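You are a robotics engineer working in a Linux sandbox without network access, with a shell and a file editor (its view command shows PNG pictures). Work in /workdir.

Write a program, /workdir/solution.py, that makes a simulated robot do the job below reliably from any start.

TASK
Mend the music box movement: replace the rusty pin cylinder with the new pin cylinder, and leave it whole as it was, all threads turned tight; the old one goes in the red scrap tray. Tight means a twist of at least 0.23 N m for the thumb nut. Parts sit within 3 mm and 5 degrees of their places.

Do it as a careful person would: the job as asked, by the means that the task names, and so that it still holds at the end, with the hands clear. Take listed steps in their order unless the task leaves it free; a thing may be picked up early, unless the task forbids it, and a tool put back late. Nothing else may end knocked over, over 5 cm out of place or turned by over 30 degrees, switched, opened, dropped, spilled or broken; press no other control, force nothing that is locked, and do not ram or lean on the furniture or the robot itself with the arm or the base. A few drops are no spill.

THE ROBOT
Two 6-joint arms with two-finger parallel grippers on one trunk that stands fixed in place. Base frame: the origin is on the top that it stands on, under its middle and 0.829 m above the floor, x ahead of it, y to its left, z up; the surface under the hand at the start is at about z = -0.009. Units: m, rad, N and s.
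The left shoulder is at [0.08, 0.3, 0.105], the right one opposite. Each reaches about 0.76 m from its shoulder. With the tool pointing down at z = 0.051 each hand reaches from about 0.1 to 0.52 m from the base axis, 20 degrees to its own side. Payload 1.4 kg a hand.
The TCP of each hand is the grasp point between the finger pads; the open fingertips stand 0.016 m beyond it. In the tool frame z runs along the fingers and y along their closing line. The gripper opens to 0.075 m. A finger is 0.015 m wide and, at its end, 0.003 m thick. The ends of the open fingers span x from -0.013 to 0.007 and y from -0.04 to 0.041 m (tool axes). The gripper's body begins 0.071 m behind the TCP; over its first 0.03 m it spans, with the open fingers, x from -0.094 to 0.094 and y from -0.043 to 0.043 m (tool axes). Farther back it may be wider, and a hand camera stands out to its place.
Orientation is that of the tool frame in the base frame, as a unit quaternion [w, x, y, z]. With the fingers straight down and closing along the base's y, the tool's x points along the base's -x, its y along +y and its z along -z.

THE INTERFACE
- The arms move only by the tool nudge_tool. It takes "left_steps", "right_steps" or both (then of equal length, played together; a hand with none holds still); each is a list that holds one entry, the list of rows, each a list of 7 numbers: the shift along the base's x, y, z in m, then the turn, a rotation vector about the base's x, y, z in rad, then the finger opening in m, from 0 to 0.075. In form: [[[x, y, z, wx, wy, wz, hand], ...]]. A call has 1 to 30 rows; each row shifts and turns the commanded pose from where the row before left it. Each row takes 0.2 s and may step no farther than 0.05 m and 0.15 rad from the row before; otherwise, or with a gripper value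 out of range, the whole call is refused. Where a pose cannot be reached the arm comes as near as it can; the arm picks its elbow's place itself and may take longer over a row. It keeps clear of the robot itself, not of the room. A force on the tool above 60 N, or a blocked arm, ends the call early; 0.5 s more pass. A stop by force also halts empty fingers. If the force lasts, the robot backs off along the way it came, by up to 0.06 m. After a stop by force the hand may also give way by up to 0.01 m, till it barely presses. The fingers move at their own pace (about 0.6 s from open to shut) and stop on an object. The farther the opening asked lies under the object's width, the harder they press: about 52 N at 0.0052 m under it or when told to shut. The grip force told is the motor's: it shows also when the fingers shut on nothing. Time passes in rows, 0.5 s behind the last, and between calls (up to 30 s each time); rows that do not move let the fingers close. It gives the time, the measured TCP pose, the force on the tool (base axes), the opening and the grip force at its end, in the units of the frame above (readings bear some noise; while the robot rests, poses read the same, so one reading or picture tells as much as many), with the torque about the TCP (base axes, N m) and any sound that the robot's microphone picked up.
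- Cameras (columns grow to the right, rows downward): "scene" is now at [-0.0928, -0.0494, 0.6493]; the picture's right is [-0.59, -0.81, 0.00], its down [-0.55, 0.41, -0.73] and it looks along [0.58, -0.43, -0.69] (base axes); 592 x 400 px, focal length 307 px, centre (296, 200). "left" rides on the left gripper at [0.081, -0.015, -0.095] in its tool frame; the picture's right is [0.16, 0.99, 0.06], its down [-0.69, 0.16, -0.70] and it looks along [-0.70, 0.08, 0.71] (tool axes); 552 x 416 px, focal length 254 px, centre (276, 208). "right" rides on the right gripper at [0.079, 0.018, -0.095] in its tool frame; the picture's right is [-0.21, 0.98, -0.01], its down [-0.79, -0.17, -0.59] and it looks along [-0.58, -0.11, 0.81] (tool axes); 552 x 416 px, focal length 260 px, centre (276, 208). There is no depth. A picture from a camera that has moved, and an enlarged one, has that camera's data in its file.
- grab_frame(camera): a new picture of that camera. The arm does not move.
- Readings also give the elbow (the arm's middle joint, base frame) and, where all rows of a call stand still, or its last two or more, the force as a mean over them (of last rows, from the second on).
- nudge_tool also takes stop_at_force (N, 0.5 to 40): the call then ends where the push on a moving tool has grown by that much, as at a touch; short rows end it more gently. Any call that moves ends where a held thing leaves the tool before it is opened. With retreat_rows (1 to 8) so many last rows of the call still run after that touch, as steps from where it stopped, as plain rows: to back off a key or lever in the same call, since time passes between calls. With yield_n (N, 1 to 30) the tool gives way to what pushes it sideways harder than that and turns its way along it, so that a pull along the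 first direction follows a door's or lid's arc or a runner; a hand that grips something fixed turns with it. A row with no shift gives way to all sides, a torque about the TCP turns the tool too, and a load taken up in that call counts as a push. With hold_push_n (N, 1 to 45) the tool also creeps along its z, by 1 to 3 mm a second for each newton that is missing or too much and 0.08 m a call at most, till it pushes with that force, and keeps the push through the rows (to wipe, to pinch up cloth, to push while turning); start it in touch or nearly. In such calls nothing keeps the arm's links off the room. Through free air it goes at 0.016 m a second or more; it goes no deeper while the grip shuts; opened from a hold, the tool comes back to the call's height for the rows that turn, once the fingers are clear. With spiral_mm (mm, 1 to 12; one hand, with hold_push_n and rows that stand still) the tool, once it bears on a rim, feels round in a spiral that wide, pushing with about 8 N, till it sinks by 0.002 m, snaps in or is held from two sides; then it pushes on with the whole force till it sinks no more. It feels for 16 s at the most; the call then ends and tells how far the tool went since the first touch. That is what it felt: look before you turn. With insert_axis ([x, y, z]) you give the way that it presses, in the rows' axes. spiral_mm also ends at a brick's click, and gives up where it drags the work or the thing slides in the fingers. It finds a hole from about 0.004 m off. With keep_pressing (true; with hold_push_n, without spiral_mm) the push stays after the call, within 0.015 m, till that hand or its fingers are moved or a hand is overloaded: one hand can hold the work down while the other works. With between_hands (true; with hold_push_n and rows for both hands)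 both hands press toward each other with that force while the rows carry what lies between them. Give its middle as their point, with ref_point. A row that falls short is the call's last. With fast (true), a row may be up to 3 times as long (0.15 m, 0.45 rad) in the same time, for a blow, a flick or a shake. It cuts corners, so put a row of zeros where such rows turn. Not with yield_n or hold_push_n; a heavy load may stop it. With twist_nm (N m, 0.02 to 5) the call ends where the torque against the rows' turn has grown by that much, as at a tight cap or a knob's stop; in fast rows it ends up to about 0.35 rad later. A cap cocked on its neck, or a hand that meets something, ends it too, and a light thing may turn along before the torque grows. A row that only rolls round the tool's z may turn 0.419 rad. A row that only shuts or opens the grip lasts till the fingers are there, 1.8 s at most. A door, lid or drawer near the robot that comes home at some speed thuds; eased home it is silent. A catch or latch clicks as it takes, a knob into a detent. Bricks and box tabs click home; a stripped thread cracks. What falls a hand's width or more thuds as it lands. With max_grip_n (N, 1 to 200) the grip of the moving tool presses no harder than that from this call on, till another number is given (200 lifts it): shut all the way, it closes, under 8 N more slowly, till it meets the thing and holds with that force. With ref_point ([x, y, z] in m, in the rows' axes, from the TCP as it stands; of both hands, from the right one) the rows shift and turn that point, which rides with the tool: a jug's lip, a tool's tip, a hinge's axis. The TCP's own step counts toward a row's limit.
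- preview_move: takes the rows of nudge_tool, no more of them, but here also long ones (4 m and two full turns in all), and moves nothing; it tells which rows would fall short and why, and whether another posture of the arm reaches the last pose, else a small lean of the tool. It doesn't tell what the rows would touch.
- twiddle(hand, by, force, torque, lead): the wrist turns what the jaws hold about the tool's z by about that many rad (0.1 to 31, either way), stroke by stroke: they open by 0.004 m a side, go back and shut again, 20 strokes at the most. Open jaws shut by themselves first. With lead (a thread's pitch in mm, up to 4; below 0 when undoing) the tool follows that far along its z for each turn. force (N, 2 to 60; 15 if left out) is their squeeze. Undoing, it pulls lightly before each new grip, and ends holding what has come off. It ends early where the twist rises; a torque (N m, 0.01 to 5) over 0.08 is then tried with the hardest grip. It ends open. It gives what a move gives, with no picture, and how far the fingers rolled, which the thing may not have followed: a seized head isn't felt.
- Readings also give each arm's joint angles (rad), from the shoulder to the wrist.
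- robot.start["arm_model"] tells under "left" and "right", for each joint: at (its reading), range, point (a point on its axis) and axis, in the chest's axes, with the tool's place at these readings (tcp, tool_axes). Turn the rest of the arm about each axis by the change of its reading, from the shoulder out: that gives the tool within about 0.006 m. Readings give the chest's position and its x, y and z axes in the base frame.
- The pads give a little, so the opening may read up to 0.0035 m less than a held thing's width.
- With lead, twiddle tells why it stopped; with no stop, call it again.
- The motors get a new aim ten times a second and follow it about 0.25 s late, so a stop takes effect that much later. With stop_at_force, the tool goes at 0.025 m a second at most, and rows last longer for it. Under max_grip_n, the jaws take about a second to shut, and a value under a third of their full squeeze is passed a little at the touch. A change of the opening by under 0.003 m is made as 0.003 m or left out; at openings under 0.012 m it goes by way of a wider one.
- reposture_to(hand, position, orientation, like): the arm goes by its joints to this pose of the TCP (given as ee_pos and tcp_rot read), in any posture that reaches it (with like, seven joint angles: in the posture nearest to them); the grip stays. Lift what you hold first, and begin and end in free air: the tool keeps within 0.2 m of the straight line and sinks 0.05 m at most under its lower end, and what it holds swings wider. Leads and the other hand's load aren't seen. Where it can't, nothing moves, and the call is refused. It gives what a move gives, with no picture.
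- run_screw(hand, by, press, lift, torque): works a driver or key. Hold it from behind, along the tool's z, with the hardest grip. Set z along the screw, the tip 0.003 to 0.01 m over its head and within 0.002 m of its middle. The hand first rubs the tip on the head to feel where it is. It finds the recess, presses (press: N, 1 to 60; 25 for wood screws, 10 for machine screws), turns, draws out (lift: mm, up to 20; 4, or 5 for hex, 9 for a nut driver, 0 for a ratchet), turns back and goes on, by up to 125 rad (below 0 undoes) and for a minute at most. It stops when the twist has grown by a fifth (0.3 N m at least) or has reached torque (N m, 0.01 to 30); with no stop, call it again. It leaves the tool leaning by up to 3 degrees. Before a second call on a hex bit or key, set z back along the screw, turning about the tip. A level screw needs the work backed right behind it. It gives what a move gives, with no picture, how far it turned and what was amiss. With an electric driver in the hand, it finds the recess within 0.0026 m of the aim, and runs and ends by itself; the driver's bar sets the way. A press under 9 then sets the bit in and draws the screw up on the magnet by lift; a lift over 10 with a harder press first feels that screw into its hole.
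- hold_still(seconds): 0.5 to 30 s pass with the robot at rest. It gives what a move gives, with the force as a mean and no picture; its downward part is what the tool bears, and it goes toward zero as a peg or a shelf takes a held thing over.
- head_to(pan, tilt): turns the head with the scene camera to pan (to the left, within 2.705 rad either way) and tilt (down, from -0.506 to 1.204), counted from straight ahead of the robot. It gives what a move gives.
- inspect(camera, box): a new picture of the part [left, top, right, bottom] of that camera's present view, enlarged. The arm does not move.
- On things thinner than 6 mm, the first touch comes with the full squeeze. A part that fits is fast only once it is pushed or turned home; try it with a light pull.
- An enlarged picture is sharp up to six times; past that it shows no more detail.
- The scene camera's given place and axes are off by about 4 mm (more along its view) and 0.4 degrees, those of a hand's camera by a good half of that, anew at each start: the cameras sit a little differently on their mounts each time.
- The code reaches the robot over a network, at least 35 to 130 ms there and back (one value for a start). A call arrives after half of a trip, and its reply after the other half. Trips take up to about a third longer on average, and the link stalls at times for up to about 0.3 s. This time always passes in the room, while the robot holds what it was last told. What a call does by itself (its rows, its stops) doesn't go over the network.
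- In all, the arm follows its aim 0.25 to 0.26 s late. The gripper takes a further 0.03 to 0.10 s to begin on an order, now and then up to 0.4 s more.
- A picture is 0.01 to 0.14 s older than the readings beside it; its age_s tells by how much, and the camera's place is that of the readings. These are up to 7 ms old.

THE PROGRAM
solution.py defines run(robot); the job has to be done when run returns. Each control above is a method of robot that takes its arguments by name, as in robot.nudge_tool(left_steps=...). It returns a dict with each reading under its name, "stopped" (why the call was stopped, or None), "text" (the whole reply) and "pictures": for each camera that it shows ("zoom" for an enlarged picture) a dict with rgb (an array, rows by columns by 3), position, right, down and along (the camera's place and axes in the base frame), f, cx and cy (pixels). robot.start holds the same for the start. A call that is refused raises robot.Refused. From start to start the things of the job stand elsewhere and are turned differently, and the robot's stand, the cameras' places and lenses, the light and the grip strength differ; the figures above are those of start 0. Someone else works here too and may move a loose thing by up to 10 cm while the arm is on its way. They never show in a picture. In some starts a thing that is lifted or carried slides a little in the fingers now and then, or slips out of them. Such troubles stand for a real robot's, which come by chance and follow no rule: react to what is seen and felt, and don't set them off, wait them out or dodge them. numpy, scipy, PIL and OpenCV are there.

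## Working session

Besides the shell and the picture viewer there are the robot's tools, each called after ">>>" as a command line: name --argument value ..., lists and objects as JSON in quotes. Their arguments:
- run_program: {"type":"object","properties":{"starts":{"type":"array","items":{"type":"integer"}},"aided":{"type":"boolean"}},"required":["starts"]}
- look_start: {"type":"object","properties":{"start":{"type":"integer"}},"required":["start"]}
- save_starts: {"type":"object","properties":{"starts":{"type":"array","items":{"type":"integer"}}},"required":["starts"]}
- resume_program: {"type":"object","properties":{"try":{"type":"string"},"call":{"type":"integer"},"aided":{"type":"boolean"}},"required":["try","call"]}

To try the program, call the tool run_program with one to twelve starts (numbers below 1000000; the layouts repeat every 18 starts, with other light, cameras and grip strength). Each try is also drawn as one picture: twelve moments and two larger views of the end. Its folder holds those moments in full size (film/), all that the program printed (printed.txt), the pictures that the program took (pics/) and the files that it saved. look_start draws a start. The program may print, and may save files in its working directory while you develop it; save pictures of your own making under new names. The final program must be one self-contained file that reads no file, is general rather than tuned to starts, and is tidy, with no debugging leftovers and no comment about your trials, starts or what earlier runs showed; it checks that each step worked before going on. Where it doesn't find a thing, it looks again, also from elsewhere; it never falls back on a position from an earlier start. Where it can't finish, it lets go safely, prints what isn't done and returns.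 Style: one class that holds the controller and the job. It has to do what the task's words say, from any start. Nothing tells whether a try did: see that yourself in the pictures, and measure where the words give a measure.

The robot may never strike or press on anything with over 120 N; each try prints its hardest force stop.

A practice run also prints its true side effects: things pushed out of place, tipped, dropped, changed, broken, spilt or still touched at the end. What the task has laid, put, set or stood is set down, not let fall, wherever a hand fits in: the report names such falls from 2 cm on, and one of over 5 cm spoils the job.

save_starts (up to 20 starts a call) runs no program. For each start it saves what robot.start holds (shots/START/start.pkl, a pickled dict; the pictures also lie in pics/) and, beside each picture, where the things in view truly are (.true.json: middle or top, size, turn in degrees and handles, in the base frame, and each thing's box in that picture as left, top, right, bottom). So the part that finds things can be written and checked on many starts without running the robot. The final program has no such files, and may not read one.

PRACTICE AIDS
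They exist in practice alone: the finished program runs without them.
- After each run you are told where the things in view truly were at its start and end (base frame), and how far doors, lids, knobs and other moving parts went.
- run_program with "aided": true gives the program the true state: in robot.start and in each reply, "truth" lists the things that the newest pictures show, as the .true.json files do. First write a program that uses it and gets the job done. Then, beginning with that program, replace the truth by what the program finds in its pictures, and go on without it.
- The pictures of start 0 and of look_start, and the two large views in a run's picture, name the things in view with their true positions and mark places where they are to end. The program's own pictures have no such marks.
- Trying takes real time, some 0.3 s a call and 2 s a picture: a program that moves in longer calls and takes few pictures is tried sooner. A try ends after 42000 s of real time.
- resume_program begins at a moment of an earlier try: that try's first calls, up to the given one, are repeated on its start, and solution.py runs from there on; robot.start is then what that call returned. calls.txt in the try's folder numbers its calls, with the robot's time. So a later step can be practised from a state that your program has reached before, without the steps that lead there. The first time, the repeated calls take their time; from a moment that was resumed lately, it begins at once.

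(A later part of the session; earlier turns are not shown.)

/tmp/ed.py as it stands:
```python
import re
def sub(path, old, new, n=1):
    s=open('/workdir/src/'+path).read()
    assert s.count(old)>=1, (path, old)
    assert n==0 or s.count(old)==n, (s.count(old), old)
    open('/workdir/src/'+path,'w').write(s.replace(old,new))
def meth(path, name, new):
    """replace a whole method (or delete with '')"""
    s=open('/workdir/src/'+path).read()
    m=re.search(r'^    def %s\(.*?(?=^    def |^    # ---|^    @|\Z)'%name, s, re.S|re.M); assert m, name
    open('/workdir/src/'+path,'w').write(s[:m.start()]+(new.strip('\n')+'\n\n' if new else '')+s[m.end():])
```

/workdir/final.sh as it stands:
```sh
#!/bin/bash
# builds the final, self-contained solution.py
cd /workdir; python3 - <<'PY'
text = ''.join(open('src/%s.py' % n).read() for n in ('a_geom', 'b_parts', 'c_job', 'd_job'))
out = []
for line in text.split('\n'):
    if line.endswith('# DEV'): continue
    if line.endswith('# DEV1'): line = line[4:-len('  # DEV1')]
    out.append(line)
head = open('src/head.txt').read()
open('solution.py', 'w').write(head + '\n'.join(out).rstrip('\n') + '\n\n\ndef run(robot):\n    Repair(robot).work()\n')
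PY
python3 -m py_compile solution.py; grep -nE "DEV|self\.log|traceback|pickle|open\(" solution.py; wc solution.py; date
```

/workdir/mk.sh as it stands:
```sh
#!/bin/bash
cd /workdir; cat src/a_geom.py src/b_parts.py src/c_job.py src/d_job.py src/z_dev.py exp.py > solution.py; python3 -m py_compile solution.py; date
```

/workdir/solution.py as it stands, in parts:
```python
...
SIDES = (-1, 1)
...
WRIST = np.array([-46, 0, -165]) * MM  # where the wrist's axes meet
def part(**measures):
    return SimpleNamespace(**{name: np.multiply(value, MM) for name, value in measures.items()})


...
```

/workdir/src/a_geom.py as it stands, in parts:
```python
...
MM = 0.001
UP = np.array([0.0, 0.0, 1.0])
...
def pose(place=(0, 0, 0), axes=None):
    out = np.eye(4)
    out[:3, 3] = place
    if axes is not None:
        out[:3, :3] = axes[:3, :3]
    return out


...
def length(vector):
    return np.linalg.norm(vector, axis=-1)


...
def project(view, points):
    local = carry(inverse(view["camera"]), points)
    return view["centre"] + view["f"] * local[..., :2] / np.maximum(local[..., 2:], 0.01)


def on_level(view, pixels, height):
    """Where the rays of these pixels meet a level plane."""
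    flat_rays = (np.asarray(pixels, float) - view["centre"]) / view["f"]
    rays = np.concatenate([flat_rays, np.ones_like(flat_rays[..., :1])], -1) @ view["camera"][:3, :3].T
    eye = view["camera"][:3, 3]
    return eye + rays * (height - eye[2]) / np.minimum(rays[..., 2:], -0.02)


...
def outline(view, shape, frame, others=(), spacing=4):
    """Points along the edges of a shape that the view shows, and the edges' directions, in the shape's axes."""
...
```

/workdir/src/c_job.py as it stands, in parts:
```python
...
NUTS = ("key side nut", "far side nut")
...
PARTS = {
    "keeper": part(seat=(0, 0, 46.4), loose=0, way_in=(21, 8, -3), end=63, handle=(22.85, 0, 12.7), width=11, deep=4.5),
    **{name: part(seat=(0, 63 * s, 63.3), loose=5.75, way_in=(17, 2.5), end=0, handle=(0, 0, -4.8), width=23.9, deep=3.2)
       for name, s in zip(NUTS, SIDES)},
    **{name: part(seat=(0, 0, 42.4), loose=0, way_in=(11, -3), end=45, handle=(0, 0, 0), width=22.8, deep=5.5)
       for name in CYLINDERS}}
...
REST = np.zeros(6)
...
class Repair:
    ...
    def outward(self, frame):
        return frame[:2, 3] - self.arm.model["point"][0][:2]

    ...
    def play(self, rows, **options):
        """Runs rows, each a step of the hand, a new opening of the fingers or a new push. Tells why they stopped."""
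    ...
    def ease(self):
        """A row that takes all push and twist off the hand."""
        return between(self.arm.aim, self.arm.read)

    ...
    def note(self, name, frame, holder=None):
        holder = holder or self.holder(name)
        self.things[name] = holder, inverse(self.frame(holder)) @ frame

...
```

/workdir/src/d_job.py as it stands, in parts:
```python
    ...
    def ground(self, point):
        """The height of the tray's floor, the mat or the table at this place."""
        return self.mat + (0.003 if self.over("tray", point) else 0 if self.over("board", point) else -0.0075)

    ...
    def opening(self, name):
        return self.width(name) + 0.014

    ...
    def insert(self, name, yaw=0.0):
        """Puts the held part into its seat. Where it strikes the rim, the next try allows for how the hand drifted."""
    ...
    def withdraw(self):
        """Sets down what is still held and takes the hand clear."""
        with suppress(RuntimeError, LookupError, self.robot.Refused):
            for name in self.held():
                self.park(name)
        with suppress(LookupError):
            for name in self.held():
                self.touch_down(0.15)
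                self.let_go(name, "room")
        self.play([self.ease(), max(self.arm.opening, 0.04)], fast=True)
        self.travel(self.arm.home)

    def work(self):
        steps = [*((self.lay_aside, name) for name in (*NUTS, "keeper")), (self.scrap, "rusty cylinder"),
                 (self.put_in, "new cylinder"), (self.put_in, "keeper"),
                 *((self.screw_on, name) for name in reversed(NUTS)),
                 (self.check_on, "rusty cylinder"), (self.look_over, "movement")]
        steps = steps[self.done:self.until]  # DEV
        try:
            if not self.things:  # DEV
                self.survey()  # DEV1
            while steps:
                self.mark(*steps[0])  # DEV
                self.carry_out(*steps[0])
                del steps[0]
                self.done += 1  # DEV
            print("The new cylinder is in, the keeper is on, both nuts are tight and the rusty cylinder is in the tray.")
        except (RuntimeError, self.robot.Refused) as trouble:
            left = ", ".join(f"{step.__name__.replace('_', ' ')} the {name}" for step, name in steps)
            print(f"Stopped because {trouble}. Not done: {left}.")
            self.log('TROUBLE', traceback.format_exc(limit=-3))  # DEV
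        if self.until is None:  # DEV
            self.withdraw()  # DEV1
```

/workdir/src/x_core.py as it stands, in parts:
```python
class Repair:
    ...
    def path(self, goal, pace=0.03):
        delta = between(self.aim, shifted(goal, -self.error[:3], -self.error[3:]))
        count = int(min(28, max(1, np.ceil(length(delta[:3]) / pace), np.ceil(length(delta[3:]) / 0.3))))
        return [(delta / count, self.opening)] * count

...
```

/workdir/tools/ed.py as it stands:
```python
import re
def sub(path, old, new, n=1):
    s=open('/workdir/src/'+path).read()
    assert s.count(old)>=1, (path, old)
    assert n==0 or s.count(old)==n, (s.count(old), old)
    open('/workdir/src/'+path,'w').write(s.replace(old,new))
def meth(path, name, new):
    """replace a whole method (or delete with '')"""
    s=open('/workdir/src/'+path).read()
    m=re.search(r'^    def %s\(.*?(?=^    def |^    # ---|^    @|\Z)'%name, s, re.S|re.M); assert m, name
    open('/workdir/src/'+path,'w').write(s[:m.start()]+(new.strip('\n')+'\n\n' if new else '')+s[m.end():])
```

```bash
cd /workdir && ./final.sh && cat src/head.txt src/a_geom.py
```

```text
 1667  9921 83577 solution.py
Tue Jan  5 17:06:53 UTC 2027
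"""Replaces the rusty pin cylinder of a music box movement.

The two thumb nuts and the keeper plate come off, the rusty cylinder goes into the scrap tray, the new one into the
bearings, and the keeper and the nuts go back on and are tightened.

Every thing is found by laying a model of its edges onto the pictures. The arm's readings are some millimetres and
degrees off, so the hand is guided by its own camera, which sees the fingers, the held part and the movement together.
"""
from contextlib import suppress
from itertools import groupby, product
from types import SimpleNamespace

import cv2
import numpy as np
from scipy.spatial import KDTree
from scipy.spatial.transform import Rotation

MM = 0.001
UP = np.array([0.0, 0.0, 1.0])
TONES = np.float32([[0.33, 1.2, 0.4], [0.34, -1.2, 0.4], [0.33, 0, -0.8]])  # rgb to grey, red-green, yellow-blue


# ---------------------------------------------------------------- poses

def turn(vector):
    return Rotation.from_rotvec(vector).as_matrix()


def turn_of(matrix):
    return Rotation.from_matrix(matrix[:3, :3]).as_rotvec()


def pose(place=(0, 0, 0), axes=None):
    out = np.eye(4)
    out[:3, 3] = place
    if axes is not None:
        out[:3, :3] = axes[:3, :3]
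    return out


def flat(place, yaw):
    return pose(place, turn(yaw * UP))


def inverse(frame):
    return pose(-frame[:3, :3].T @ frame[:3, 3], frame[:3, :3].T)


def carry(frame, points):
    return np.asarray(points, float) @ frame[:3, :3].T + frame[:3, 3]


def shifted(frame, shift, spin=(0, 0, 0)):
    return pose(frame[:3, 3] + shift, turn(spin) @ frame[:3, :3])


def drawn_back(frame, distance):
    return frame @ pose(-distance * UP)


def between(start, end):
    """Shift and rotation vector, in base axes, that lead from one pose to the other."""
    return np.r_[end[:3, 3] - start[:3, 3], turn_of(end[:3, :3] @ start[:3, :3].T)]


def yaw_of(frame):
    """Heading of a frame, taken from its y axis."""
    return np.arctan2(-frame[0, 1], frame[1, 1])


def wrap(angle, period=2 * np.pi):
    return (angle + period / 2) % period - period / 2


def second(pair):
    return pair[1]


def length(vector):
    return np.linalg.norm(vector, axis=-1)


def unit(vector):
    return vector / np.maximum(length(vector)[..., None], 1e-12)


# ---------------------------------------------------------------- shapes

def prism(*rings):
    """Convex solid through rings of corners (mm): its planes, and its edges with their two faces' normals."""
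    rings = np.asarray(rings, float) * MM
    nexts, count = np.roll(rings, -1, 1), rings.shape[1]
    cap = np.tile(np.cross(rings[0], nexts[0]).sum(0), (1, count, 1))
    normals = unit(np.vstack([cap, np.cross(nexts[1:] - rings[:-1], rings[1:] - nexts[:-1]), cap]))
    on = np.vstack([rings[:1], (rings[1:] + nexts[1:] + rings[:-1] + nexts[:-1]) / 4, rings[-1:]])
    normals *= np.sign(np.sum(normals * (on - rings.mean((0, 1))), 2))[..., None]
    around = np.stack([rings, nexts, normals[:-1], normals[1:]], 2)
    upward = np.stack([rings[:-1], rings[1:], normals[1:-1], np.roll(normals[1:-1], 1, 1)], 2)
    faces = slice(count - 1, 1 - count)
    return {"normals": normals.reshape(-1, 3)[faces], "offsets": np.sum(normals * on, 2).ravel()[faces],
            "edges": np.vstack([around, upward]).reshape(-1, 4, 3), "corners": rings.reshape(-1, 3)}


def oblong(x0, x1, y0, y1, z):
    return [(x0, y0, z), (x1, y0, z), (x1, y1, z), (x0, y1, z)]


def box(x0, x1, y0, y1, z0, z1):
    return prism(oblong(x0, x1, y0, y1, z0), oblong(x0, x1, y0, y1, z1))


def open_box(x, y, height, wall):
    """A floor and four walls that reach x and y from the origin."""
    return [box(-x, x, -y, y, 0, wall), *[box(s * x, s * (x - wall), -y, y, 0, height) for s in (-1, 1)],
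            *[box(-x, x, s * y, s * (y - wall), 0, height) for s in (-1, 1)]]


def rounded_box(x0, x1, y0, y1, z0, z1, radius):
    quarter = np.linspace(0, np.pi / 2, 4)
    angles = np.concatenate([quarter + k * np.pi / 2 for k in (2, 3, 0, 1)])
    rings = []
    for z, lifts in ((z0 + radius, quarter - np.pi / 2), (z1 - radius, quarter)):
        middles = np.repeat(oblong(x0 + radius, x1 - radius, y0 + radius, y1 - radius, z), 4, 0)
        for lift in 0.9 * lifts:
            rings.append(middles + radius * np.c_[np.cos(lift) * np.cos(angles), np.cos(lift) * np.sin(angles),
                                                  np.full(16, np.sin(lift))])
    return prism(*rings)


def circle(a, b, radius, level):
    count = 48 if radius > 8 else 20
    angles = np.arange(count) * 2 * np.pi / count
    radius = radius * (1 + (np.pi / count) ** 2 / 3)
    return np.c_[a + radius * np.cos(angles), b + radius * np.sin(angles), np.full(count, level)]


def post(x, y, radius, z0, z1):
    return prism(circle(x, y, radius, z0), circle(x, y, radius, z1))


def roller(x, z, radius, y0, y1):
    return prism(circle(x, z, radius, y0)[:, [0, 2, 1]], circle(x, z, radius, y1)[:, [0, 2, 1]])


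def scaled(shape, scale):
    return [{"normals": s["normals"], "offsets": s["offsets"] * scale, "corners": s["corners"] * scale,
             "edges": s["edges"] * np.array([scale, scale, 1, 1])[:, None]} for s in shape]


def placed(shape, frame):
    """A shape moved to a pose."""
    axes = frame[:3, :3].T
    return [{"normals": s["normals"] @ axes, "offsets": s["offsets"] + s["normals"] @ axes @ frame[:3, 3],
             "edges": s["edges"] @ axes + np.outer([1, 1, 0, 0], frame[:3, 3]), "corners": carry(frame, s["corners"])}
            for s in shape]


def lattice(x, y, step=0.005):
    """Level points within x and y of the origin."""
    return np.mgrid[-x:x + 1e-6:step, -y:y + 1e-6:step, :1].reshape(3, -1).T


def corners(shape, frame):
    return carry(frame, np.concatenate([solid["corners"] for solid in shape]))


def skin(shape, spacing=0.005):
    """Points spread along the edges of a shape."""
    ends = np.concatenate([solid["edges"][:, :2] for solid in shape])
    points = np.concatenate([np.linspace(a, b, 2 + int(length(b - a) / spacing)) for a, b in ends])
    return points[np.unique(np.round(points / (0.6 * spacing)), axis=0, return_index=True)[1]]


def clearance(points, bodies):
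    """How near each set of points comes to the bodies, whose solids count as boxes."""
    gap = np.full(points.shape[:-2], 1.0)
    for shape, frame in bodies:
        local = carry(inverse(frame), points)
        for solid in shape:
            outside = np.maximum(solid["corners"].min(0) - local, local - solid["corners"].max(0))
            gap = np.minimum(gap, (length(np.maximum(outside, 0)) + np.minimum(outside.max(-1), 0)).min(-1))
    return gap


def hidden(points, eye, bodies):
    """Which points lie behind any of the bodies, each a (shape, pose), as seen from the eye."""
    out = np.zeros(len(points), bool)
    for shape, frame in bodies:
        back = inverse(frame)
        start = carry(back, points)
        rays = unit(carry(back, eye) - start)
        for solid in shape:
            middle = solid["corners"].mean(0)
            reach = length(solid["corners"] - middle).max()
            near = np.flatnonzero(~out & (length(np.cross(middle - start, rays)) < reach))
            room = solid["offsets"] - 0.03 * MM - start[near] @ solid["normals"].T
            rate = rays[near] @ solid["normals"].T + 1e-12
            enter = np.where(rate < 0, room / rate, 0).max(1, initial=0)
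            out[near] = enter < np.where(rate > 0, room / rate, np.inf).min(1, initial=np.inf)
    return out


# ---------------------------------------------------------------- pictures

def make_view(picture, camera=None):
    if camera is None:
        camera = pose(picture["position"], Rotation.from_matrix(
            np.c_[picture["right"], picture["down"], picture["along"]]).as_matrix())
    rgb = np.asarray(picture["rgb"], np.uint8)
    tones = cv2.GaussianBlur(rgb.astype(np.float32), (0, 0), 0.7) @ TONES
    return {"rgb": rgb, "tones": tones, "camera": camera, "f": picture["f"],
            "centre": np.array([picture["cx"] - 0.5, picture["cy"] - 0.5]), "size": np.array(rgb.shape[1::-1])}


def project(view, points):
    local = carry(inverse(view["camera"]), points)
    return view["centre"] + view["f"] * local[..., :2] / np.maximum(local[..., 2:], 0.01)


def on_level(view, pixels, height):
    """Where the rays of these pixels meet a level plane."""
    flat_rays = (np.asarray(pixels, float) - view["centre"]) / view["f"]
    rays = np.concatenate([flat_rays, np.ones_like(flat_rays[..., :1])], -1) @ view["camera"][:3, :3].T
    eye = view["camera"][:3, 3]
    return eye + rays * (height - eye[2]) / np.minimum(rays[..., 2:], -0.02)


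def within(view, pixels, margin=3):
    return np.all((pixels > margin) & (pixels < view["size"] - 1 - margin), -1)


def shown(view, points, bodies):
    """Which points lie in the picture, and not behind any of the bodies."""
    inside = within(view, project(view, points))
    inside[inside] = ~hidden(points[inside], view["camera"][:3, 3], bodies)
    return inside


def pick(image, pixels):
    pixels = np.float32(pixels)
    rows = pixels.reshape(len(pixels), -1, 2)
    got = cv2.remap(image, rows[..., 0], rows[..., 1], cv2.INTER_LINEAR, borderMode=cv2.BORDER_REPLICATE)
    return got.reshape(pixels.shape[:-1] + image.shape[2:])


def outline(view, shape, frame, others=(), spacing=4):
    """Points along the edges of a shape that the view shows, and the edges' directions, in the shape's axes."""
    edges = np.concatenate([solid["edges"] for solid in shape])
    eye = carry(inverse(frame), view["camera"][:3, 3])
    facing = np.sum(edges[:, 2:] * (eye - edges[:, :1]), 2) > 0
    sharp = np.sum(edges[:, 2] * edges[:, 3], 1) < 0.7
    keep = (facing[:, 0] ^ facing[:, 1]) | (sharp & facing[:, 0])
    ends = project(view, carry(frame, edges[:, :2]))
    spans = np.minimum(length(ends[:, 1] - ends[:, 0]), 1500) * keep
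    total = np.cumsum(spans)
    marks = np.arange(spacing / 2, total[-1], spacing)
    index = np.searchsorted(total, marks)
    along = edges[index, 1] - edges[index, 0]
    share = ((total[index] - marks) / spans[index])[:, None]
    points = edges[index, 1] - along * share
    proud = points + 0.02 * MM * (edges[index, 2] + edges[index, 3])
    keep = shown(view, carry(frame, proud), [(shape, frame), *others])
    outline.last = (index[keep], share[keep])  # DEV
    return points[keep], unit(along[keep])


def across(view, points, directions):
    """Pixels of edge points, and the edges' normals in the picture."""
    pixels = project(view, points)
    along = unit(project(view, points + 0.1 * MM * directions) - pixels)
    return pixels, np.c_[-along[:, 1], along[:, 0]]


def traced(view, shape, frame, others):
    points, directions = outline(view, shape, frame, others)
    return across(view, carry(frame, points), directions @ frame[:3, :3].T)


def nearest_edges(view, pixels, normals, reach):
    """For each edge point, the distance along its normal to the likeliest edge, and that edge's weight."""
    steps = np.arange(-np.ceil(reach) - 2, np.ceil(reach) + 3)
    line = pixels[:, None] + steps[:, None] * normals[:, None]
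    side = 1.5 * np.c_[-normals[:, 1], normals[:, 0]][:, None]
    profile = sum(pick(view["tones"], line + k * side) for k in (-1, 0, 1)) / 3
    slope = length(profile[:, 2:] - profile[:, :-2])
    before, here, after = slope[:, :-2], slope[:, 1:-1], slope[:, 2:]
    contrast = here / (profile[:, 2:-2, 0] + 40)
    strength = contrast ** 2 / (contrast ** 2 + 0.1 ** 2) * ((here >= before) & (here > after))
    best = np.argmax(strength * (1 + contrast) * np.exp(-(steps[2:-2] / reach) ** 2), 1)
    at = np.arange(len(best)), best
    fine = (before[at] - after[at]) / np.minimum(2 * (before[at] + after[at] - 2 * here[at]), -1e-6)
    return steps[2:-2][best] + np.clip(fine, -0.5, 0.5), strength[at]


def fit(views, shape, guess, leeway, others=(), reaches=(8, 5, 3, 2), start=None):
    """Moves a shape till its edges lie on the pictures' edges.

    leeway: how far the guess may be off along and about each base axis.
    Returns the pose and the share of the outline that the pictures bear out.
    """
    frame, stiff, support = guess if start is None else start, np.diag(1 / np.square(leeway)), 0.0
    for reach in reaches:
        matches = []
        for view in views:
            points, directions = outline(view, shape, frame, others)
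            if len(points) >= 8:
                pixels, normals = across(view, carry(frame, points), directions @ frame[:3, :3].T)
                offset, weight = nearest_edges(view, pixels, normals, reach)
                matches.append((view, points, pixels + offset[:, None] * normals, normals, weight))
        if not matches:
            return frame, 0.0
        for _ in range(5):
            matrix, pull, borne = stiff.copy(), stiff @ between(frame, guess), []
            for view, points, targets, normals, weight in matches:
                world = carry(frame, points)
                local = carry(inverse(view["camera"]), world)
                miss = np.sum((targets - project(view, world)) * normals, 1)
                slope = np.c_[normals, -np.sum(normals * local[:, :2], 1) / local[:, 2]]
                slope = slope * view["f"] / local[:, 2:] @ view["camera"][:3, :3].T
                rows = np.c_[slope, np.cross(world - frame[:3, 3], slope)]
                trust = 0.2 * weight / (1 + (miss / (0.4 * reach)) ** 2) ** 2
                matrix += rows.T @ (rows * trust[:, None])
                pull += rows.T @ (trust * miss)
                borne.append(weight * np.exp(-(miss / 1.5) ** 2))
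            step = np.linalg.solve(matrix, pull)
            frame = shifted(frame, step[:3], step[3:])
        support = float(np.concatenate(borne).mean())
    return frame, support


def edge_maps(view):
    """For eight directions, how clearly an edge runs across each (half-size picture)."""
    if "maps" not in view:
        tones = view["tones"]
        gx, gy = (cv2.Sobel(tones, -1, k, 1 - k) / (4 * (tones[..., :1] + 40)) for k in (1, 0))
        xx, xy, yy = (cv2.pyrDown(np.sum(a * b, 2)) for a, b in ((gx, gx), (gx, gy), (gy, gy)))
        view["maps"] = []
        for angle in np.arange(8) * np.pi / 8:
            c, s = np.float32([np.cos(2 * angle), np.sin(2 * angle)])
            clear = np.maximum((xx - yy) * c + 2 * xy * s, 0) / (xx + yy + 1e-9)
            strength = clear ** 3 * (xx + yy) / (xx + yy + 0.08 ** 2)
            view["maps"].append(cv2.GaussianBlur(strength, (0, 0), 0.7))
    return view["maps"]


def cells(pixels, normals):
    """The edge map, the row and the column of each edge point."""
    return np.int32(np.round(np.arctan2(normals[:, 1], normals[:, 0]) * 8 / np.pi)) % 8, *np.int32(pixels.T[::-1] / 2 + 0.5)


def best_shifts(view, pixels, normals, radius, count):
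    """The shifts in the picture that lay most of the edge points on edges: (score, shift) pairs."""
    r = max(1, int(radius / 2))
    maps = [cv2.copyMakeBorder(m, r, r, r, r, cv2.BORDER_CONSTANT, value=0.1) for m in edge_maps(view)]
    votes = np.zeros((2 * r + 1, 2 * r + 1), np.float32)
    for k, v, u in zip(*cells(pixels, normals)):
        votes += maps[k][v:v + 2 * r + 1, u:u + 2 * r + 1]
    found = []
    for _ in range(count):
        _, score, _, at = cv2.minMaxLoc(votes)
        found.append((score / len(pixels), 2.0 * (np.array(at) - r)))
        cv2.circle(votes, at, 3, 0, -1)
    return found


def search(view, shape, guesses, radius, others=(), count=3, level=True):
    """The best starting poses within radius (m) of the guesses, shifted on the level or across the view."""
    found = []
    for guess in guesses:
        points, directions = outline(view, shape, guess, others, 5)
        if len(points) < 8:
            continue
        world = carry(guess, points)
        middle = world.mean(0)
        per_pixel = carry(inverse(view["camera"]), middle)[2] / view["f"]
        pixels, normals = across(view, world, directions @ guess[:3, :3].T)
        for score, shift in best_shifts(view, pixels, normals, min(radius / per_pixel, 400), count):
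            if level:
                move = on_level(view, project(view, middle) + shift, middle[2]) - middle
            else:
                move = view["camera"][:3, :2] @ shift * per_pixel
            found.append((score, shifted(guess, move)))
    return [frame for _, frame in sorted(found, key=lambda pair: -pair[0])[:count]]


def best_fit(view, shape, starts, leeway, others, guess=None):
    """Fits from each start, and refines the best. Without a guess, each start is its own."""
    fits = [(*fit([view], shape, s if guess is None else guess, leeway, others, (8, 5, 3), s), s) for s in starts]
    if not fits:
        return guess, 0.0
    found, _, start = max(fits, key=second)
    return fit([view], shape, start if guess is None else guess, leeway, others, (5, 3, 2), found)


def discount(view, known, screens):
    """Marks the edges of known bodies in a view, so that they do not count for anything else."""
    maps = np.array(edge_maps(view))
    marks = np.zeros(maps.shape, np.uint8)
    for shape, frame in known:
        for k, v, u in zip(*cells(*traced(view, shape, frame, screens))):
            cv2.circle(marks[k], (int(u), int(v)), round(1 + view["f"] / 350), 1, -1)
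    view["known"] = marks + np.roll(marks, 1, 0) + np.roll(marks, -1, 0) > 0
    view["maps"] = np.where(view["known"], np.minimum(maps, 0.2), maps)


def own_support(view, shape, frame, screens):
    """The share of a shape's outline that a view bears out apart from the marked edges."""
    pixels, normals = traced(view, shape, frame, screens)
    new = ~view["known"][cells(pixels, normals)]
    if new.sum() < 8:
        return 0.0
    offset, weight = nearest_edges(view, pixels[new], normals[new], 2)
    whole = len(outline({**view, "centre": view["centre"] + 2000, "size": view["size"] + 4000}, shape, frame)[0])
    return np.sum(weight * np.exp(-(offset / 1.5) ** 2)) / max(new.sum(), 0.5 * whole)


def standing_out(view, shape, middle, yaws, known, grounds, count=4):
    """Level poses round the middle at which something of this shape differs from the grounds, the best first.

    known: bodies to pass over. grounds: for each kind of ground, points that mostly show it.
    """
    step, reach = 0.002, 90
    grid = np.moveaxis(np.mgrid[-reach:reach + 1, -reach:reach + 1, :1], 0, -1)[:, :, 0] * step + middle
    points = grid + shape[0]["corners"].mean(0) * UP
    tints = np.log(np.float32(view["rgb"]) + 20) @ (TONES * np.float32([0.4, 1, 1]))
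    odd = np.ones(grid.shape[:2])
    for ground in grounds:
        ground = ground[shown(view, ground, known)]
        if len(ground) > 5:
            tint = np.median(pick(tints, project(view, ground)), 0)
            odd = np.minimum(odd, np.maximum(length(pick(tints, project(view, points)) - tint) / 0.2 - 0.8, 0))
    odd[~shown(view, points.reshape(-1, 3), known).reshape(odd.shape)] = 0.25
    top = pick(view["rgb"], project(view, points))  # DEV
    scores = []
    for yaw in yaws:
        plan = np.zeros((91, 91))
        for solid in shape:
            rim = np.int32(np.round(carry(flat(0, yaw), solid["corners"])[:, 1::-1] / step) + 45)
            cv2.fillConvexPoly(plan, cv2.convexHull(rim), 1)
        ring = cv2.dilate(plan, np.ones((9, 9))) - cv2.dilate(plan, np.ones((3, 3)))
        scores.append(cv2.filter2D(odd, -1, plan / plan.sum() - 0.7 * ring / ring.sum()))
    best, found = np.max(scores, 0), []
    while len(found) < count and best.max() > 0.4:
        column, row = cv2.minMaxLoc(best)[3]
        standing_out.scores = ([] if not found else standing_out.scores) + [round(float(best.max()), 2)]; standing_out.maps = top, odd  # DEV
        found.append(flat(grid[row, column], yaws[np.argmax([score[row, column] for score in scores])]))
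        cv2.circle(best, (column, row), 14, 0, -1)
    return found


def green(rgb):
    red, leaf, blue = np.moveaxis(np.float32(rgb), -1, 0)
    return (leaf > 1.04 * red) & (leaf > 0.92 * blue) & (blue > 0.4 * leaf)


def patches(view, mask, height):
    """The mask's patches laid on a level plane: pose, width and length of the oblong round each, and its area."""
    mask = cv2.morphologyEx(np.uint8(mask), cv2.MORPH_OPEN, np.ones((2, 2)))
    found = []
    for contour in cv2.findContours(mask, cv2.RETR_EXTERNAL, cv2.CHAIN_APPROX_SIMPLE)[0]:
        if cv2.arcLength(contour, True) > 80:
            hull = cv2.convexHull(np.float32(on_level(view, contour[:, 0], height)[:, :2]))
            middle, size, angle = cv2.minAreaRect(hull)
            yaw = wrap(np.radians(angle) + (size[0] > size[1]) * np.pi / 2, np.pi)
            found.append((flat((*middle, height), yaw), *sorted(size), cv2.contourArea(hull)))
    return found
```

```bash
cd /workdir && cat src/b_parts.py; awk 'length>120{print NR": "length}' solution.py | wc -l; awk 'length>124{print NR": "length}' solution.py; python3 - <<'EOF'
import ast,re,collections
s=open('/workdir/solution.py').read(); t=ast.parse(s)
names=[n.name for n in ast.walk(t) if isinstance(n,ast.FunctionDef)]
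for n in t.body:
    if isinstance(n,ast.Assign):
        for x in ast.walk(n.targets[0]):
            if isinstance(x,ast.Name): names.append(x.id)
    if isinstance(n,(ast.Import,ast.ImportFrom)):
        names+= [a.asname or a.name for a in n.names]
for n in names:
    if len(re.findall(r'\b%s\b'%n,s))<2: print('unused',n)
EOF
python3 -m pyflakes solution.py 2>&1 | head
```

```text
# ---------------------------------------------------------------- the parts, in mm at their nominal size
# The movement's axes: origin on its underside midway between the studs, x away from the comb, y away from the key.

SIDES = (-1, 1)
MOVEMENT = [
    rounded_box(-55.35, 44.9, -81.2, 81.2, 0.4, 18.9, 3.35), box(-47.5, 39.9, -73.9, 73.9, 21.1, 21.2),  # base
    box(-41.9, -29.15, -27.1, 31, 21.2, 33.7), box(-29.15, -9.5, -27.1, 31, 32.5, 33.7),  # comb
    *[post(-35.25, y, 2.75, 33.7, 34.3) for y in (-15.3, 19)], post(27.3, -26, 11, 21.2, 34),  # screws, spring drum
    *[solid for s in SIDES for solid in (
        post(0, 63 * s, 6.65, 21.2, 46.2),  # pillar and stud
        prism(*[circle(0, 63 * s, r, z) for r, z in ((2.85, 46.2), (2.85, 60.8), (1.95, 62.35))]),
        box(-8.35, 26.6, 40.4 * s, 49.6 * s, 21.2, 39.6), box(-8.3, 8.3, 51.35 * s, 55.2 * s, 21.2, 45.9),  # bearing
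        box(-8.35, -3.45, 40.4 * s, 49.6 * s, 39.6, 45.9), box(3.45, 26.6, 40.4 * s, 49.6 * s, 39.6, 45.9))]]
KEEPER = [
    box(17.15, 28.5, -39.3, 39.3, 0, 4.2), post(22.85, 0, 5.5, 4.2, 19.2),
    *[solid for s in SIDES for solid in (
        box(-10.45, 10.45, 39.3 * s, 72.45 * s, 0, 4.2), box(10.45, 28.5, 39.3 * s, 50.4 * s, 0, 4.2),
        post(0, 63 * s, 3.7, 3, 4.21))]]
CYLINDER = [roller(0, 0, 11.4, -30.45, 33.3), roller(0, 0, 13.5, -35.5, -30.45), roller(0, 0, 2.8, -50, 50)]
NUT = [post(0, 0, 11.95, -9.55, 0), post(0, 0, 6.5, -12.5, -9.55), post(0, 0, 3.1, -12.51, 0.01)]
BOARD = [
    box(-100, 100, -190.5, 190.5, -7.5, -0.5), box(-93.6, 93.6, -184.2, 184.2, -0.1, 0),  # plank, green mat
    *[solid for s in SIDES for solid in (  # the new cylinder's cradle
        box(39.5, 56.6, -119.4 + 39.2 * s, -119.4 + 48.6 * s, 0, 19.3),
        box(39.5, 44.7, -119.4 + 39.2 * s, -119.4 + 48.6 * s, 19.3, 26.3),
        box(51.4, 56.6, -119.4 + 39.2 * s, -119.4 + 48.6 * s, 19.3, 26.3),
        box(39.5, 56.6, -119.4 + 51.1 * s, -119.4 + 55.2 * s, 0, 26.4))]]
KEY = [box(5, 43, -110, -81, 0, 24)]
AROUND = [box(135, 400, -400, 400, 0, 100), *[box(-120, 135, 250 * s, 400 * s, 0, 50) for s in SIDES]]  # other things
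CAMERA = [box(5, 100, -43, 43, -125, -71)]
TIPS = np.array([-1.5, 0, 16]) * MM  # the middle of the fingertips in the tool's axes
WRIST = np.array([-46, 0, -165]) * MM  # where the wrist's axes meet


def part(**measures):
    return SimpleNamespace(**{name: np.multiply(value, MM) for name, value in measures.items()})


def fingers(opening, ends_only=False):
    """The fingers, and the gripper's body, in the tool's axes."""
    half, solids = opening / 2 / MM, []
    for s in SIDES:
        rings = [oblong(x0, x1, s * (half + y0), s * (half + y1), z) for x0, x1, y0, y1, z in (
            (-6.8, 4.8, 0, 3, 16), (-30.3, 5.4, 0.7, 7.5, -11.2), (-46.6, 5.4, 2, 15.3, -30), (-55, 6, 2, 32, -71))]
        tip, middle, root = (prism(a, b) for a, b in zip(rings, rings[1:]))
        solids += [{**tip, "edges": tip["edges"][np.r_[0:4, 8:12]]}, {**middle, "edges": middle["edges"][8:]}]
        solids += [] if ends_only else [root]
    return solids + ([] if ends_only else [box(-80, 5, -50, 50, -110, -68)])


def hand_down(yaw):
    return turn(yaw * UP) @ np.diag([-1.0, 1.0, -1.0])
12
644: 125
1379: 127
unused __init__
python3.13: No module named pyflakes
```

```bash
cd /workdir && awk 'length>120{print NR": "$0}' solution.py; ls runs | grep -E "start(19|55|73|91|1|37)$"
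```

```text
347:     return np.int32(np.round(np.arctan2(normals[:, 1], normals[:, 0]) * 8 / np.pi)) % 8, *np.int32(pixels.T[::-1] / 2 + 0.5)
531:     **{name: part(seat=(0, 63 * s, 63.3), loose=5.75, way_in=(17, 2.5), end=0, handle=(0, 0, -4.8), width=23.9, deep=3.2)
644:                 return read, jacobian, length(self.outward(read)) > 0.165 and length(self.outward(read @ pose(WRIST))) > 0.13
724:         """Up, across and down to a pose in free air. What the hand misses by, beyond friction, is an error in its aim."""
846:         reply = self.robot.inspect(camera="scene" if scene else arm.side, box=[int(v) for v in (*corner, *corner + size)])
977:         """Looks for a red patch of the tray's size. How red it shows depends on the camera, so several hues are tried."""
1042:         return [pose(on_level(view, project(view, place[:3, 3]), middle[2] + self.ground(place[:3, 3]) - self.mat), place)
1144:         self.note(name, max(fits, key=lambda pair: (pair[1] - least) * len(outline(view, shape, pair[0], others)[0]))[0])
1243:         """The stance in which the hand can put a part down, as upright as may be. The keeper tips over from its ends."""
1379:             if ends[:, 2].max() > max(lower + 5 * MM, 3 * MM, 1.6 * PARTS[name].loose) or length(ends[:, :2].mean(0)) > 3 * MM:
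1442:         self.play([self.ease() * np.r_[0, 0, 0, UP], {"push": self.arm.push / 2}, {"push": 0}, REST, self.opening(name)],
1659:             print("The new cylinder is in, the keeper is on, both nuts are tight and the rusty cylinder is in the tray.")
020_start19
024_start19
045_start73
```

```bash
cd /workdir && python3 - <<'EOF'
import sys; sys.path.insert(0,'tools')
from ed import *
sub('a_geom.py','''    return np.int32(np.round(np.arctan2(normals[:, 1], normals[:, 0]) * 8 / np.pi)) % 8, *np.int32(pixels.T[::-1] / 2 + 0.5)
''','''    direction = np.arctan2(normals[:, 1], normals[:, 0])
    return np.int32(np.round(direction * 8 / np.pi)) % 8, *np.int32(pixels.T[::-1] / 2 + 0.5)
''')
sub('c_job.py','''    **{name: part(seat=(0, 63 * s, 63.3), loose=5.75, way_in=(17, 2.5), end=0, handle=(0, 0, -4.8), width=23.9, deep=3.2)
       for name, s in zip(NUTS, SIDES)},
''','''    **{name: part(seat=(0, 63 * s, 63.3), loose=5.75, way_in=(17, 2.5), end=0, handle=(0, 0, -4.8), width=23.9,
                  deep=3.2) for name, s in zip(NUTS, SIDES)},
''')
sub('c_job.py','''                return read, jacobian, length(self.outward(read)) > 0.165 and length(self.outward(read @ pose(WRIST))) > 0.13
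''','''                hand, wrist = length([self.outward(read), self.outward(read @ pose(WRIST))])
                return read, jacobian, hand > 0.165 and wrist > 0.13
''')
sub('c_job.py','''"""Up, across and down to a pose in free air. What the hand misses by, beyond friction, is an error in its aim."""''','''"""Up, across and down to a pose in free air. A miss beyond what friction allows is an error in the aim."""''')
sub('c_job.py','''        reply = self.robot.inspect(camera="scene" if scene else arm.side, box=[int(v) for v in (*corner, *corner + size)])
''','''        cutout = [int(edge) for edge in (*corner, *corner + size)]
        reply = self.robot.inspect(camera="scene" if scene else arm.side, box=cutout)
''')
sub('c_job.py','''"""Looks for a red patch of the tray's size. How red it shows depends on the camera, so several hues are tried."""''','''"""Looks for a red patch of the tray's size. Its hue depends on the camera, so several are tried."""''')
sub('d_job.py','''        return [pose(on_level(view, project(view, place[:3, 3]), middle[2] + self.ground(place[:3, 3]) - self.mat), place)
                for place in places]
''','''        heights = [middle[2] + self.ground(place[:3, 3]) - self.mat for place in places]
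        return [pose(on_level(view, project(view, place[:3, 3]), z), place) for place, z in zip(places, heights)]
''')
sub('d_job.py','''        self.note(name, max(fits, key=lambda pair: (pair[1] - least) * len(outline(view, shape, pair[0], others)[0]))[0])
''','''        merits = [(support - least) * len(outline(view, shape, found, others)[0]) for found, support in fits]
        self.note(name, fits[np.argmax(merits)][0])
''')
sub('d_job.py','''"""The stance in which the hand can put a part down, as upright as may be. The keeper tips over from its ends."""''','''"""The most upright stance in which the hand can put a part down. The keeper then tips over from its ends."""''')
sub('d_job.py','''            if ends[:, 2].max() > max(lower + 5 * MM, 3 * MM, 1.6 * PARTS[name].loose) or length(ends[:, :2].mean(0)) > 3 * MM:
''','''            highest = max(lower + 5 * MM, 3 * MM, 1.6 * PARTS[name].loose)
            if ends[:, 2].max() > highest or length(ends[:, :2].mean(0)) > 3 * MM:
''')
sub('d_job.py','''        self.play([self.ease() * np.r_[0, 0, 0, UP], {"push": self.arm.push / 2}, {"push": 0}, REST, self.opening(name)],
                  fast=True)
''','''        untwist = self.ease() * np.r_[0, 0, 0, UP]
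        self.play([untwist, {"push": self.arm.push / 2}, {"push": 0}, REST, self.opening(name)], fast=True)
''')
sub('d_job.py','''print("The new cylinder is in, the keeper is on, both nuts are tight and the rusty cylinder is in the tray.")''','''print("The new cylinder and the keeper are in place, both nuts are tight, the rusty one is in the tray.")''')
sub('d_job.py','''print("The new cylinder and the keeper are in place, both nuts are tight, the rusty one is in the tray.")''','''print("The rusty cylinder is in the tray, the new one and the keeper are in place, both nuts are tight.")''')
sub('d_job.py','''        except (RuntimeError, self.robot.Refused) as trouble:
            left''','''        except Exception as trouble:
            left''')
sub('d_job.py','''        with suppress(RuntimeError, LookupError, self.robot.Refused):
''','''        with suppress(Exception):
''')
EOF
./final.sh; awk 'length>120{print NR": "$0}' solution.py
```

```text
 1672  9942 83711 solution.py
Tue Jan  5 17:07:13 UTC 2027
```

>>> run_program --starts '[100,101,102,103,104,105,106,107,108,109,110,111]'

```text
start 100: the program ran to its end; ended at 933 s after 490 calls; force stops 0; side effects: none; picture: runs/055_start100/film.png
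truly, at the start (base frame, m): new pin cylinder middle [0.391, -0.331, 0.03], turned -83.0 degrees; bearing keeper middle [0.377, -0.137, 0.065], turned -77.0 degrees; thumb nut middle [0.354, -0.076, 0.068], turned 161.0 degrees; thumb nut middle [0.382, -0.203, 0.066], turned -77.0 degrees; rusty pin cylinder middle [0.368, -0.139, 0.051], turned -77.0 degrees; red scrap tray top [0.292, -0.341, 0.011], turned -83.0 degrees; roller heater lid middle [0.473, 0.273, 0.1], turned to -0.0 degrees (shut 0.0, open 95.0); hair dryer switch middle [0.297, 0.299, 0.046], turned to -0.0 degrees (shut 0.0, open 50.0); roller heater middle [0.474, 0.273, 0.034], turned -83.0 degrees; roller heater switch middle [0.414, 0.19, 0.027], turned to -0.0 degrees (shut 0.0, open 50.0); hot roller middle [0.297, 0.356, 0.029], turned 97.0 degrees; repair board middle [0.326, -0.215, 0.016], turned -83.0 degrees; red scrap tray middle [0.292, -0.341, 0.015], turned -83.0 degrees; hair dryer middle [0.284, 0.264, 0.034], turned -83.0 degrees; nail lamp button middle [0.557, -0.21, 0.108], slid to -0.0 (shut 0.0, open 0.003); hair dryer cord middle [0.502, 0.424, 0.054]
truly, at the end (base frame, m): new pin cylinder middle [0.368, -0.142, 0.051], turned -79.0 degrees; bearing keeper middle [0.377, -0.14, 0.065], turned -79.0 degrees; thumb nut middle [0.355, -0.078, 0.066], turned -1.0 degrees; thumb nut middle [0.381, -0.206, 0.066], turned 21.0 degrees; rusty pin cylinder middle [0.294, -0.34, 0.024], turned 98.0 degrees; red scrap tray top [0.292, -0.342, 0.011], turned -83.0 degrees; roller heater lid middle [0.473, 0.273, 0.1], turned to -0.0 degrees (shut 0.0, open 95.0); hair dryer switch middle [0.297, 0.299, 0.046], turned to -0.0 degrees (shut 0.0, open 50.0); roller heater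 middle [0.474, 0.273, 0.034], turned -83.0 degrees; roller heater switch middle [0.414, 0.19, 0.027], turned to -0.0 degrees (shut 0.0, open 50.0); red scrap tray middle [0.292, -0.342, 0.015], turned -83.0 degrees; hot roller middle [0.297, 0.356, 0.029], turned 97.0 degrees; repair board middle [0.326, -0.216, 0.016], turned -83.0 degrees; hair dryer middle [0.284, 0.264, 0.034], turned -83.0 degrees; hair dryer cord middle [0.502, 0.424, 0.054]; cleaner start button middle [0.358, 0.455, 0.024], slid to -0.0 (shut 0.0, open 0.003)
truly, parts that move: roller heater lid turns from 0 (shut) to 95 (open) degrees: -0 at the start, -0 to -0 on the way, -0 at the end; hair dryer switch turns from 0 (shut) to 50 (open) degrees: -0 at the start, -0 to -0 on the way, -0 at the end; roller heater switch turns from 0 (shut) to 50 (open) degrees: -0 at the start, -0 to -0 on the way, -0 at the end; nail lamp button slides from 0 (shut) to 3 (open) mm: -0 at the start, -0 to -0 on the way, -0 at the end; cleaner start button slides from 0 (shut) to 3 (open) mm: -0 at the start, -0 to -0 on the way, -0 at the end; wax heat dial turns from 0 (shut) to 140 (open) degrees: 0 at the start, 0 to 0 on the way, 0 at the end; curling wand switch turns from 0 (shut) to 50 (open) degrees: -0 at the start, -0 to -0 on the way, -0 at the end
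The rusty cylinder is in the tray, the new one and the keeper are in place, both nuts are tight.

start 101: the program ran to its end; ended at 955 s after 484 calls; force stops 0; side effects: none; picture: runs/055_start101/film.png
truly, at the start (base frame, m): new pin cylinder middle [0.389, -0.274, 0.014], turned -176.0 degrees; bearing keeper middle [0.381, -0.091, 0.057], turned -95.0 degrees; thumb nut middle [0.378, -0.029, 0.059], turned 129.0 degrees; thumb nut middle [0.366, -0.151, 0.058], turned -95.0 degrees; rusty pin cylinder middle [0.372, -0.09, 0.044], turned -95.0 degrees; red scrap tray top [0.277, -0.292, 0.007], turned -91.0 degrees; hair dryer switch middle [0.368, 0.333, 0.043], turned to -0.0 degrees (shut 0.0, open 50.0); hair dryer middle [0.35, 0.3, 0.031], turned -91.0 degrees; hot roller middle [0.376, 0.39, 0.025], turned 89.0 degrees; roller heater lid middle [0.539, 0.283, 0.097], turned to -0.0 degrees (shut 0.0, open 95.0); roller heater switch middle [0.468, 0.209, 0.023], turned to -0.0 degrees (shut 0.0, open 50.0); red scrap tray middle [0.277, -0.292, 0.011], turned -91.0 degrees; roller heater middle [0.54, 0.283, 0.03], turned -91.0 degrees; nail lamp button middle [0.554, -0.207, 0.104], slid to -0.0 (shut 0.0, open 0.003); repair board middle [0.324, -0.18, 0.012], turned -91.0 degrees; curling wand cord middle [0.547, -0.379, 0.044]
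truly, at the end (base frame, m): new pin cylinder middle [0.359, -0.092, 0.044], turned -106.0 degrees; bearing keeper middle [0.368, -0.093, 0.057], turned -105.0 degrees; thumb nut middle [0.376, -0.033, 0.058], turned 170.0 degrees; thumb nut middle [0.343, -0.151, 0.058], turned -96.0 degrees; rusty pin cylinder middle [0.278, -0.297, 0.019], turned -91.0 degrees; red scrap tray top [0.277, -0.294, 0.007], turned -91.0 degrees; hair dryer switch middle [0.368, 0.333, 0.043], turned to -0.0 degrees (shut 0.0, open 50.0); hair dryer middle [0.35, 0.3, 0.031], turned -91.0 degrees; hot roller middle [0.376, 0.39, 0.025], turned 89.0 degrees; red scrap tray middle [0.277, -0.294, 0.011], turned -91.0 degrees; roller heater lid middle [0.539, 0.283, 0.097], turned to -0.0 degrees (shut 0.0, open 95.0); roller heater switch middle [0.468, 0.209, 0.023], turned to -0.0 degrees (shut 0.0, open 50.0); roller heater middle [0.54, 0.283, 0.03], turned -91.0 degrees; repair board middle [0.324, -0.18, 0.012], turned -91.0 degrees; curling wand switch middle [0.281, -0.459, 0.04], turned to -0.0 degrees (shut 0.0, open 50.0); cleaner start button middle [0.451, 0.479, 0.02], slid to -0.0 (shut 0.0, open 0.003)
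truly, parts that move: hair dryer switch turns from 0 (shut) to 50 (open) degrees: -0 at the start, -0 to -0 on the way, -0 at the end; roller heater lid turns from 0 (shut) to 95 (open) degrees: -0 at the start, -0 to -0 on the way, -0 at the end; roller heater switch turns from 0 (shut) to 50 (open) degrees: -0 at the start, -0 to -0 on the way, -0 at the end; nail lamp button slides from 0 (shut) to 3 (open) mm: -0 at the start, -0 to -0 on the way, -0 at the end; wax heat dial turns from 0 (shut) to 140 (open) degrees: 0 at the start, 0 to 0 on the way, 0 at the end; cleaner start button slides from 0 (shut) to 3 (open) mm: -0 at the start, -0 to -0 on the way, -0 at the end; curling wand switch turns from 0 (shut) to 50 (open) degrees: -0 at the start, -0 to -0 on the way, -0 at the end
Trying again: the new cylinder is not where it was.
The rusty cylinder is in the tray, the new one and the keeper are in place, both nuts are tight.

start 102: the program ran to its end; ended at 938 s after 467 calls; force stops 0; side effects: none; picture: runs/055_start102/film.png
truly, at the start (base frame, m): new pin cylinder middle [0.343, -0.371, 0.029], turned -95.0 degrees; bearing keeper middle [0.375, -0.146, 0.063], turned -99.0 degrees; thumb nut middle [0.376, -0.082, 0.064], turned -99.0 degrees; thumb nut middle [0.357, -0.207, 0.065], turned -14.0 degrees; rusty pin cylinder middle [0.366, -0.145, 0.049], turned -99.0 degrees; red scrap tray top [0.247, -0.359, 0.009], turned -95.0 degrees; hair dryer switch middle [0.389, 0.261, 0.045], turned to -0.0 degrees (shut 0.0, open 50.0); hot roller middle [0.402, 0.317, 0.028], turned 85.0 degrees; hair dryer middle [0.369, 0.23, 0.034], turned -95.0 degrees; nail lamp button middle [0.533, -0.292, 0.107], slid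 to -0.0 (shut 0.0, open 0.003); repair board middle [0.306, -0.246, 0.015], turned -95.0 degrees; nail lamp middle [0.518, -0.235, 0.05], turned -95.0 degrees; roller heater lid middle [0.556, 0.198, 0.099], turned to -0.0 degrees (shut 0.0, open 95.0); music box movement middle [0.361, -0.144, 0.037], turned -99.0 degrees; red scrap tray middle [0.247, -0.359, 0.013], turned -95.0 degrees; roller heater switch middle [0.48, 0.129, 0.026], turned to -0.0 degrees (shut 0.0, open 50.0)
truly, at the end (base frame, m): new pin cylinder middle [0.366, -0.145, 0.049], turned -100.0 degrees; bearing keeper middle [0.374, -0.147, 0.063], turned -100.0 degrees; thumb nut middle [0.377, -0.082, 0.064], turned -102.0 degrees; thumb nut middle [0.355, -0.207, 0.064], turned 14.0 degrees; rusty pin cylinder middle [0.252, -0.358, 0.022], turned 85.0 degrees; red scrap tray top [0.248, -0.359, 0.009], turned -95.0 degrees; hair dryer switch middle [0.389, 0.261, 0.045], turned to -0.0 degrees (shut 0.0, open 50.0); hot roller middle [0.402, 0.317, 0.028], turned 85.0 degrees; hair dryer middle [0.369, 0.23, 0.034], turned -95.0 degrees; repair board middle [0.306, -0.246, 0.015], turned -95.0 degrees; red scrap tray middle [0.248, -0.359, 0.013], turned -95.0 degrees; roller heater lid middle [0.556, 0.198, 0.099], turned to -0.0 degrees (shut 0.0, open 95.0); music box movement middle [0.361, -0.144, 0.037], turned -100.0 degrees; roller heater switch middle [0.48, 0.129, 0.026], turned to -0.0 degrees (shut 0.0, open 50.0); roller heater middle [0.557, 0.198, 0.033], turned -95.0 degrees; nail lamp button middle [0.533, -0.292, 0.107], slid to -0.0 (shut 0.0, open 0.003)
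truly, parts that move: hair dryer switch turns from 0 (shut) to 50 (open) degrees: -0 at the start, -0 to -0 on the way, -0 at the end; nail lamp button slides from 0 (shut) to 3 (open) mm: -0 at the start, -0 to -0 on the way, -0 at the end; roller heater lid turns from 0 (shut) to 95 (open) degrees: -0 at the start, -0 to -0 on the way, -0 at the end; roller heater switch turns from 0 (shut) to 50 (open) degrees: -0 at the start, -0 to -0 on the way, -0 at the end; wax heat dial turns from 0 (shut) to 140 (open) degrees: 0 at the start, 0 to 0 on the way, 0 at the end; ultrasonic cleaner lid turns from 0 (shut) to 100 (open) degrees: -0 at the start, -0 to -0 on the way, -0 at the end; curling wand switch turns from 0 (shut) to 50 (open) degrees: -0 at the start, -0 to -0 on the way, -0 at the end
The rusty cylinder is in the tray, the new one and the keeper are in place, both nuts are tight.

start 103: the program ran to its end; ended at 903 s after 462 calls; force stops 0; side effects: none; picture: runs/055_start103/film.png
truly, at the start (base frame, m): new pin cylinder middle [0.299, -0.428, 0.024], turned -97.0 degrees; bearing keeper middle [0.326, -0.235, 0.056], turned -97.0 degrees; thumb nut middle [0.325, -0.173, 0.057], turned -97.0 degrees; thumb nut middle [0.31, -0.294, 0.058], turned 51.0 degrees; rusty pin cylinder middle [0.317, -0.234, 0.043], turned -97.0 degrees; hair dryer switch middle [0.371, 0.197, 0.042], turned to -0.0 degrees (shut 0.0, open 50.0); hot roller middle [0.386, 0.253, 0.024], turned 83.0 degrees; nail lamp button middle [0.493, -0.361, 0.103], slid to -0.0 (shut 0.0, open 0.003); hair dryer middle [0.35, 0.167, 0.03], turned -97.0 degrees; nail lamp middle [0.48, -0.304, 0.047], turned -97.0 degrees; music box movement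 middle [0.312, -0.233, 0.032], turned -97.0 degrees; cleaner start button middle [0.471, 0.332, 0.019], slid to -0.0 (shut 0.0, open 0.003); roller heater lid middle [0.535, 0.127, 0.096], turned to -0.0 degrees (shut 0.0, open 95.0); repair board middle [0.268, -0.307, 0.011], turned -97.0 degrees; roller heater switch middle [0.457, 0.062, 0.022], turned to -0.0 degrees (shut 0.0, open 50.0); roller heater middle [0.536, 0.127, 0.029], turned -97.0 degrees
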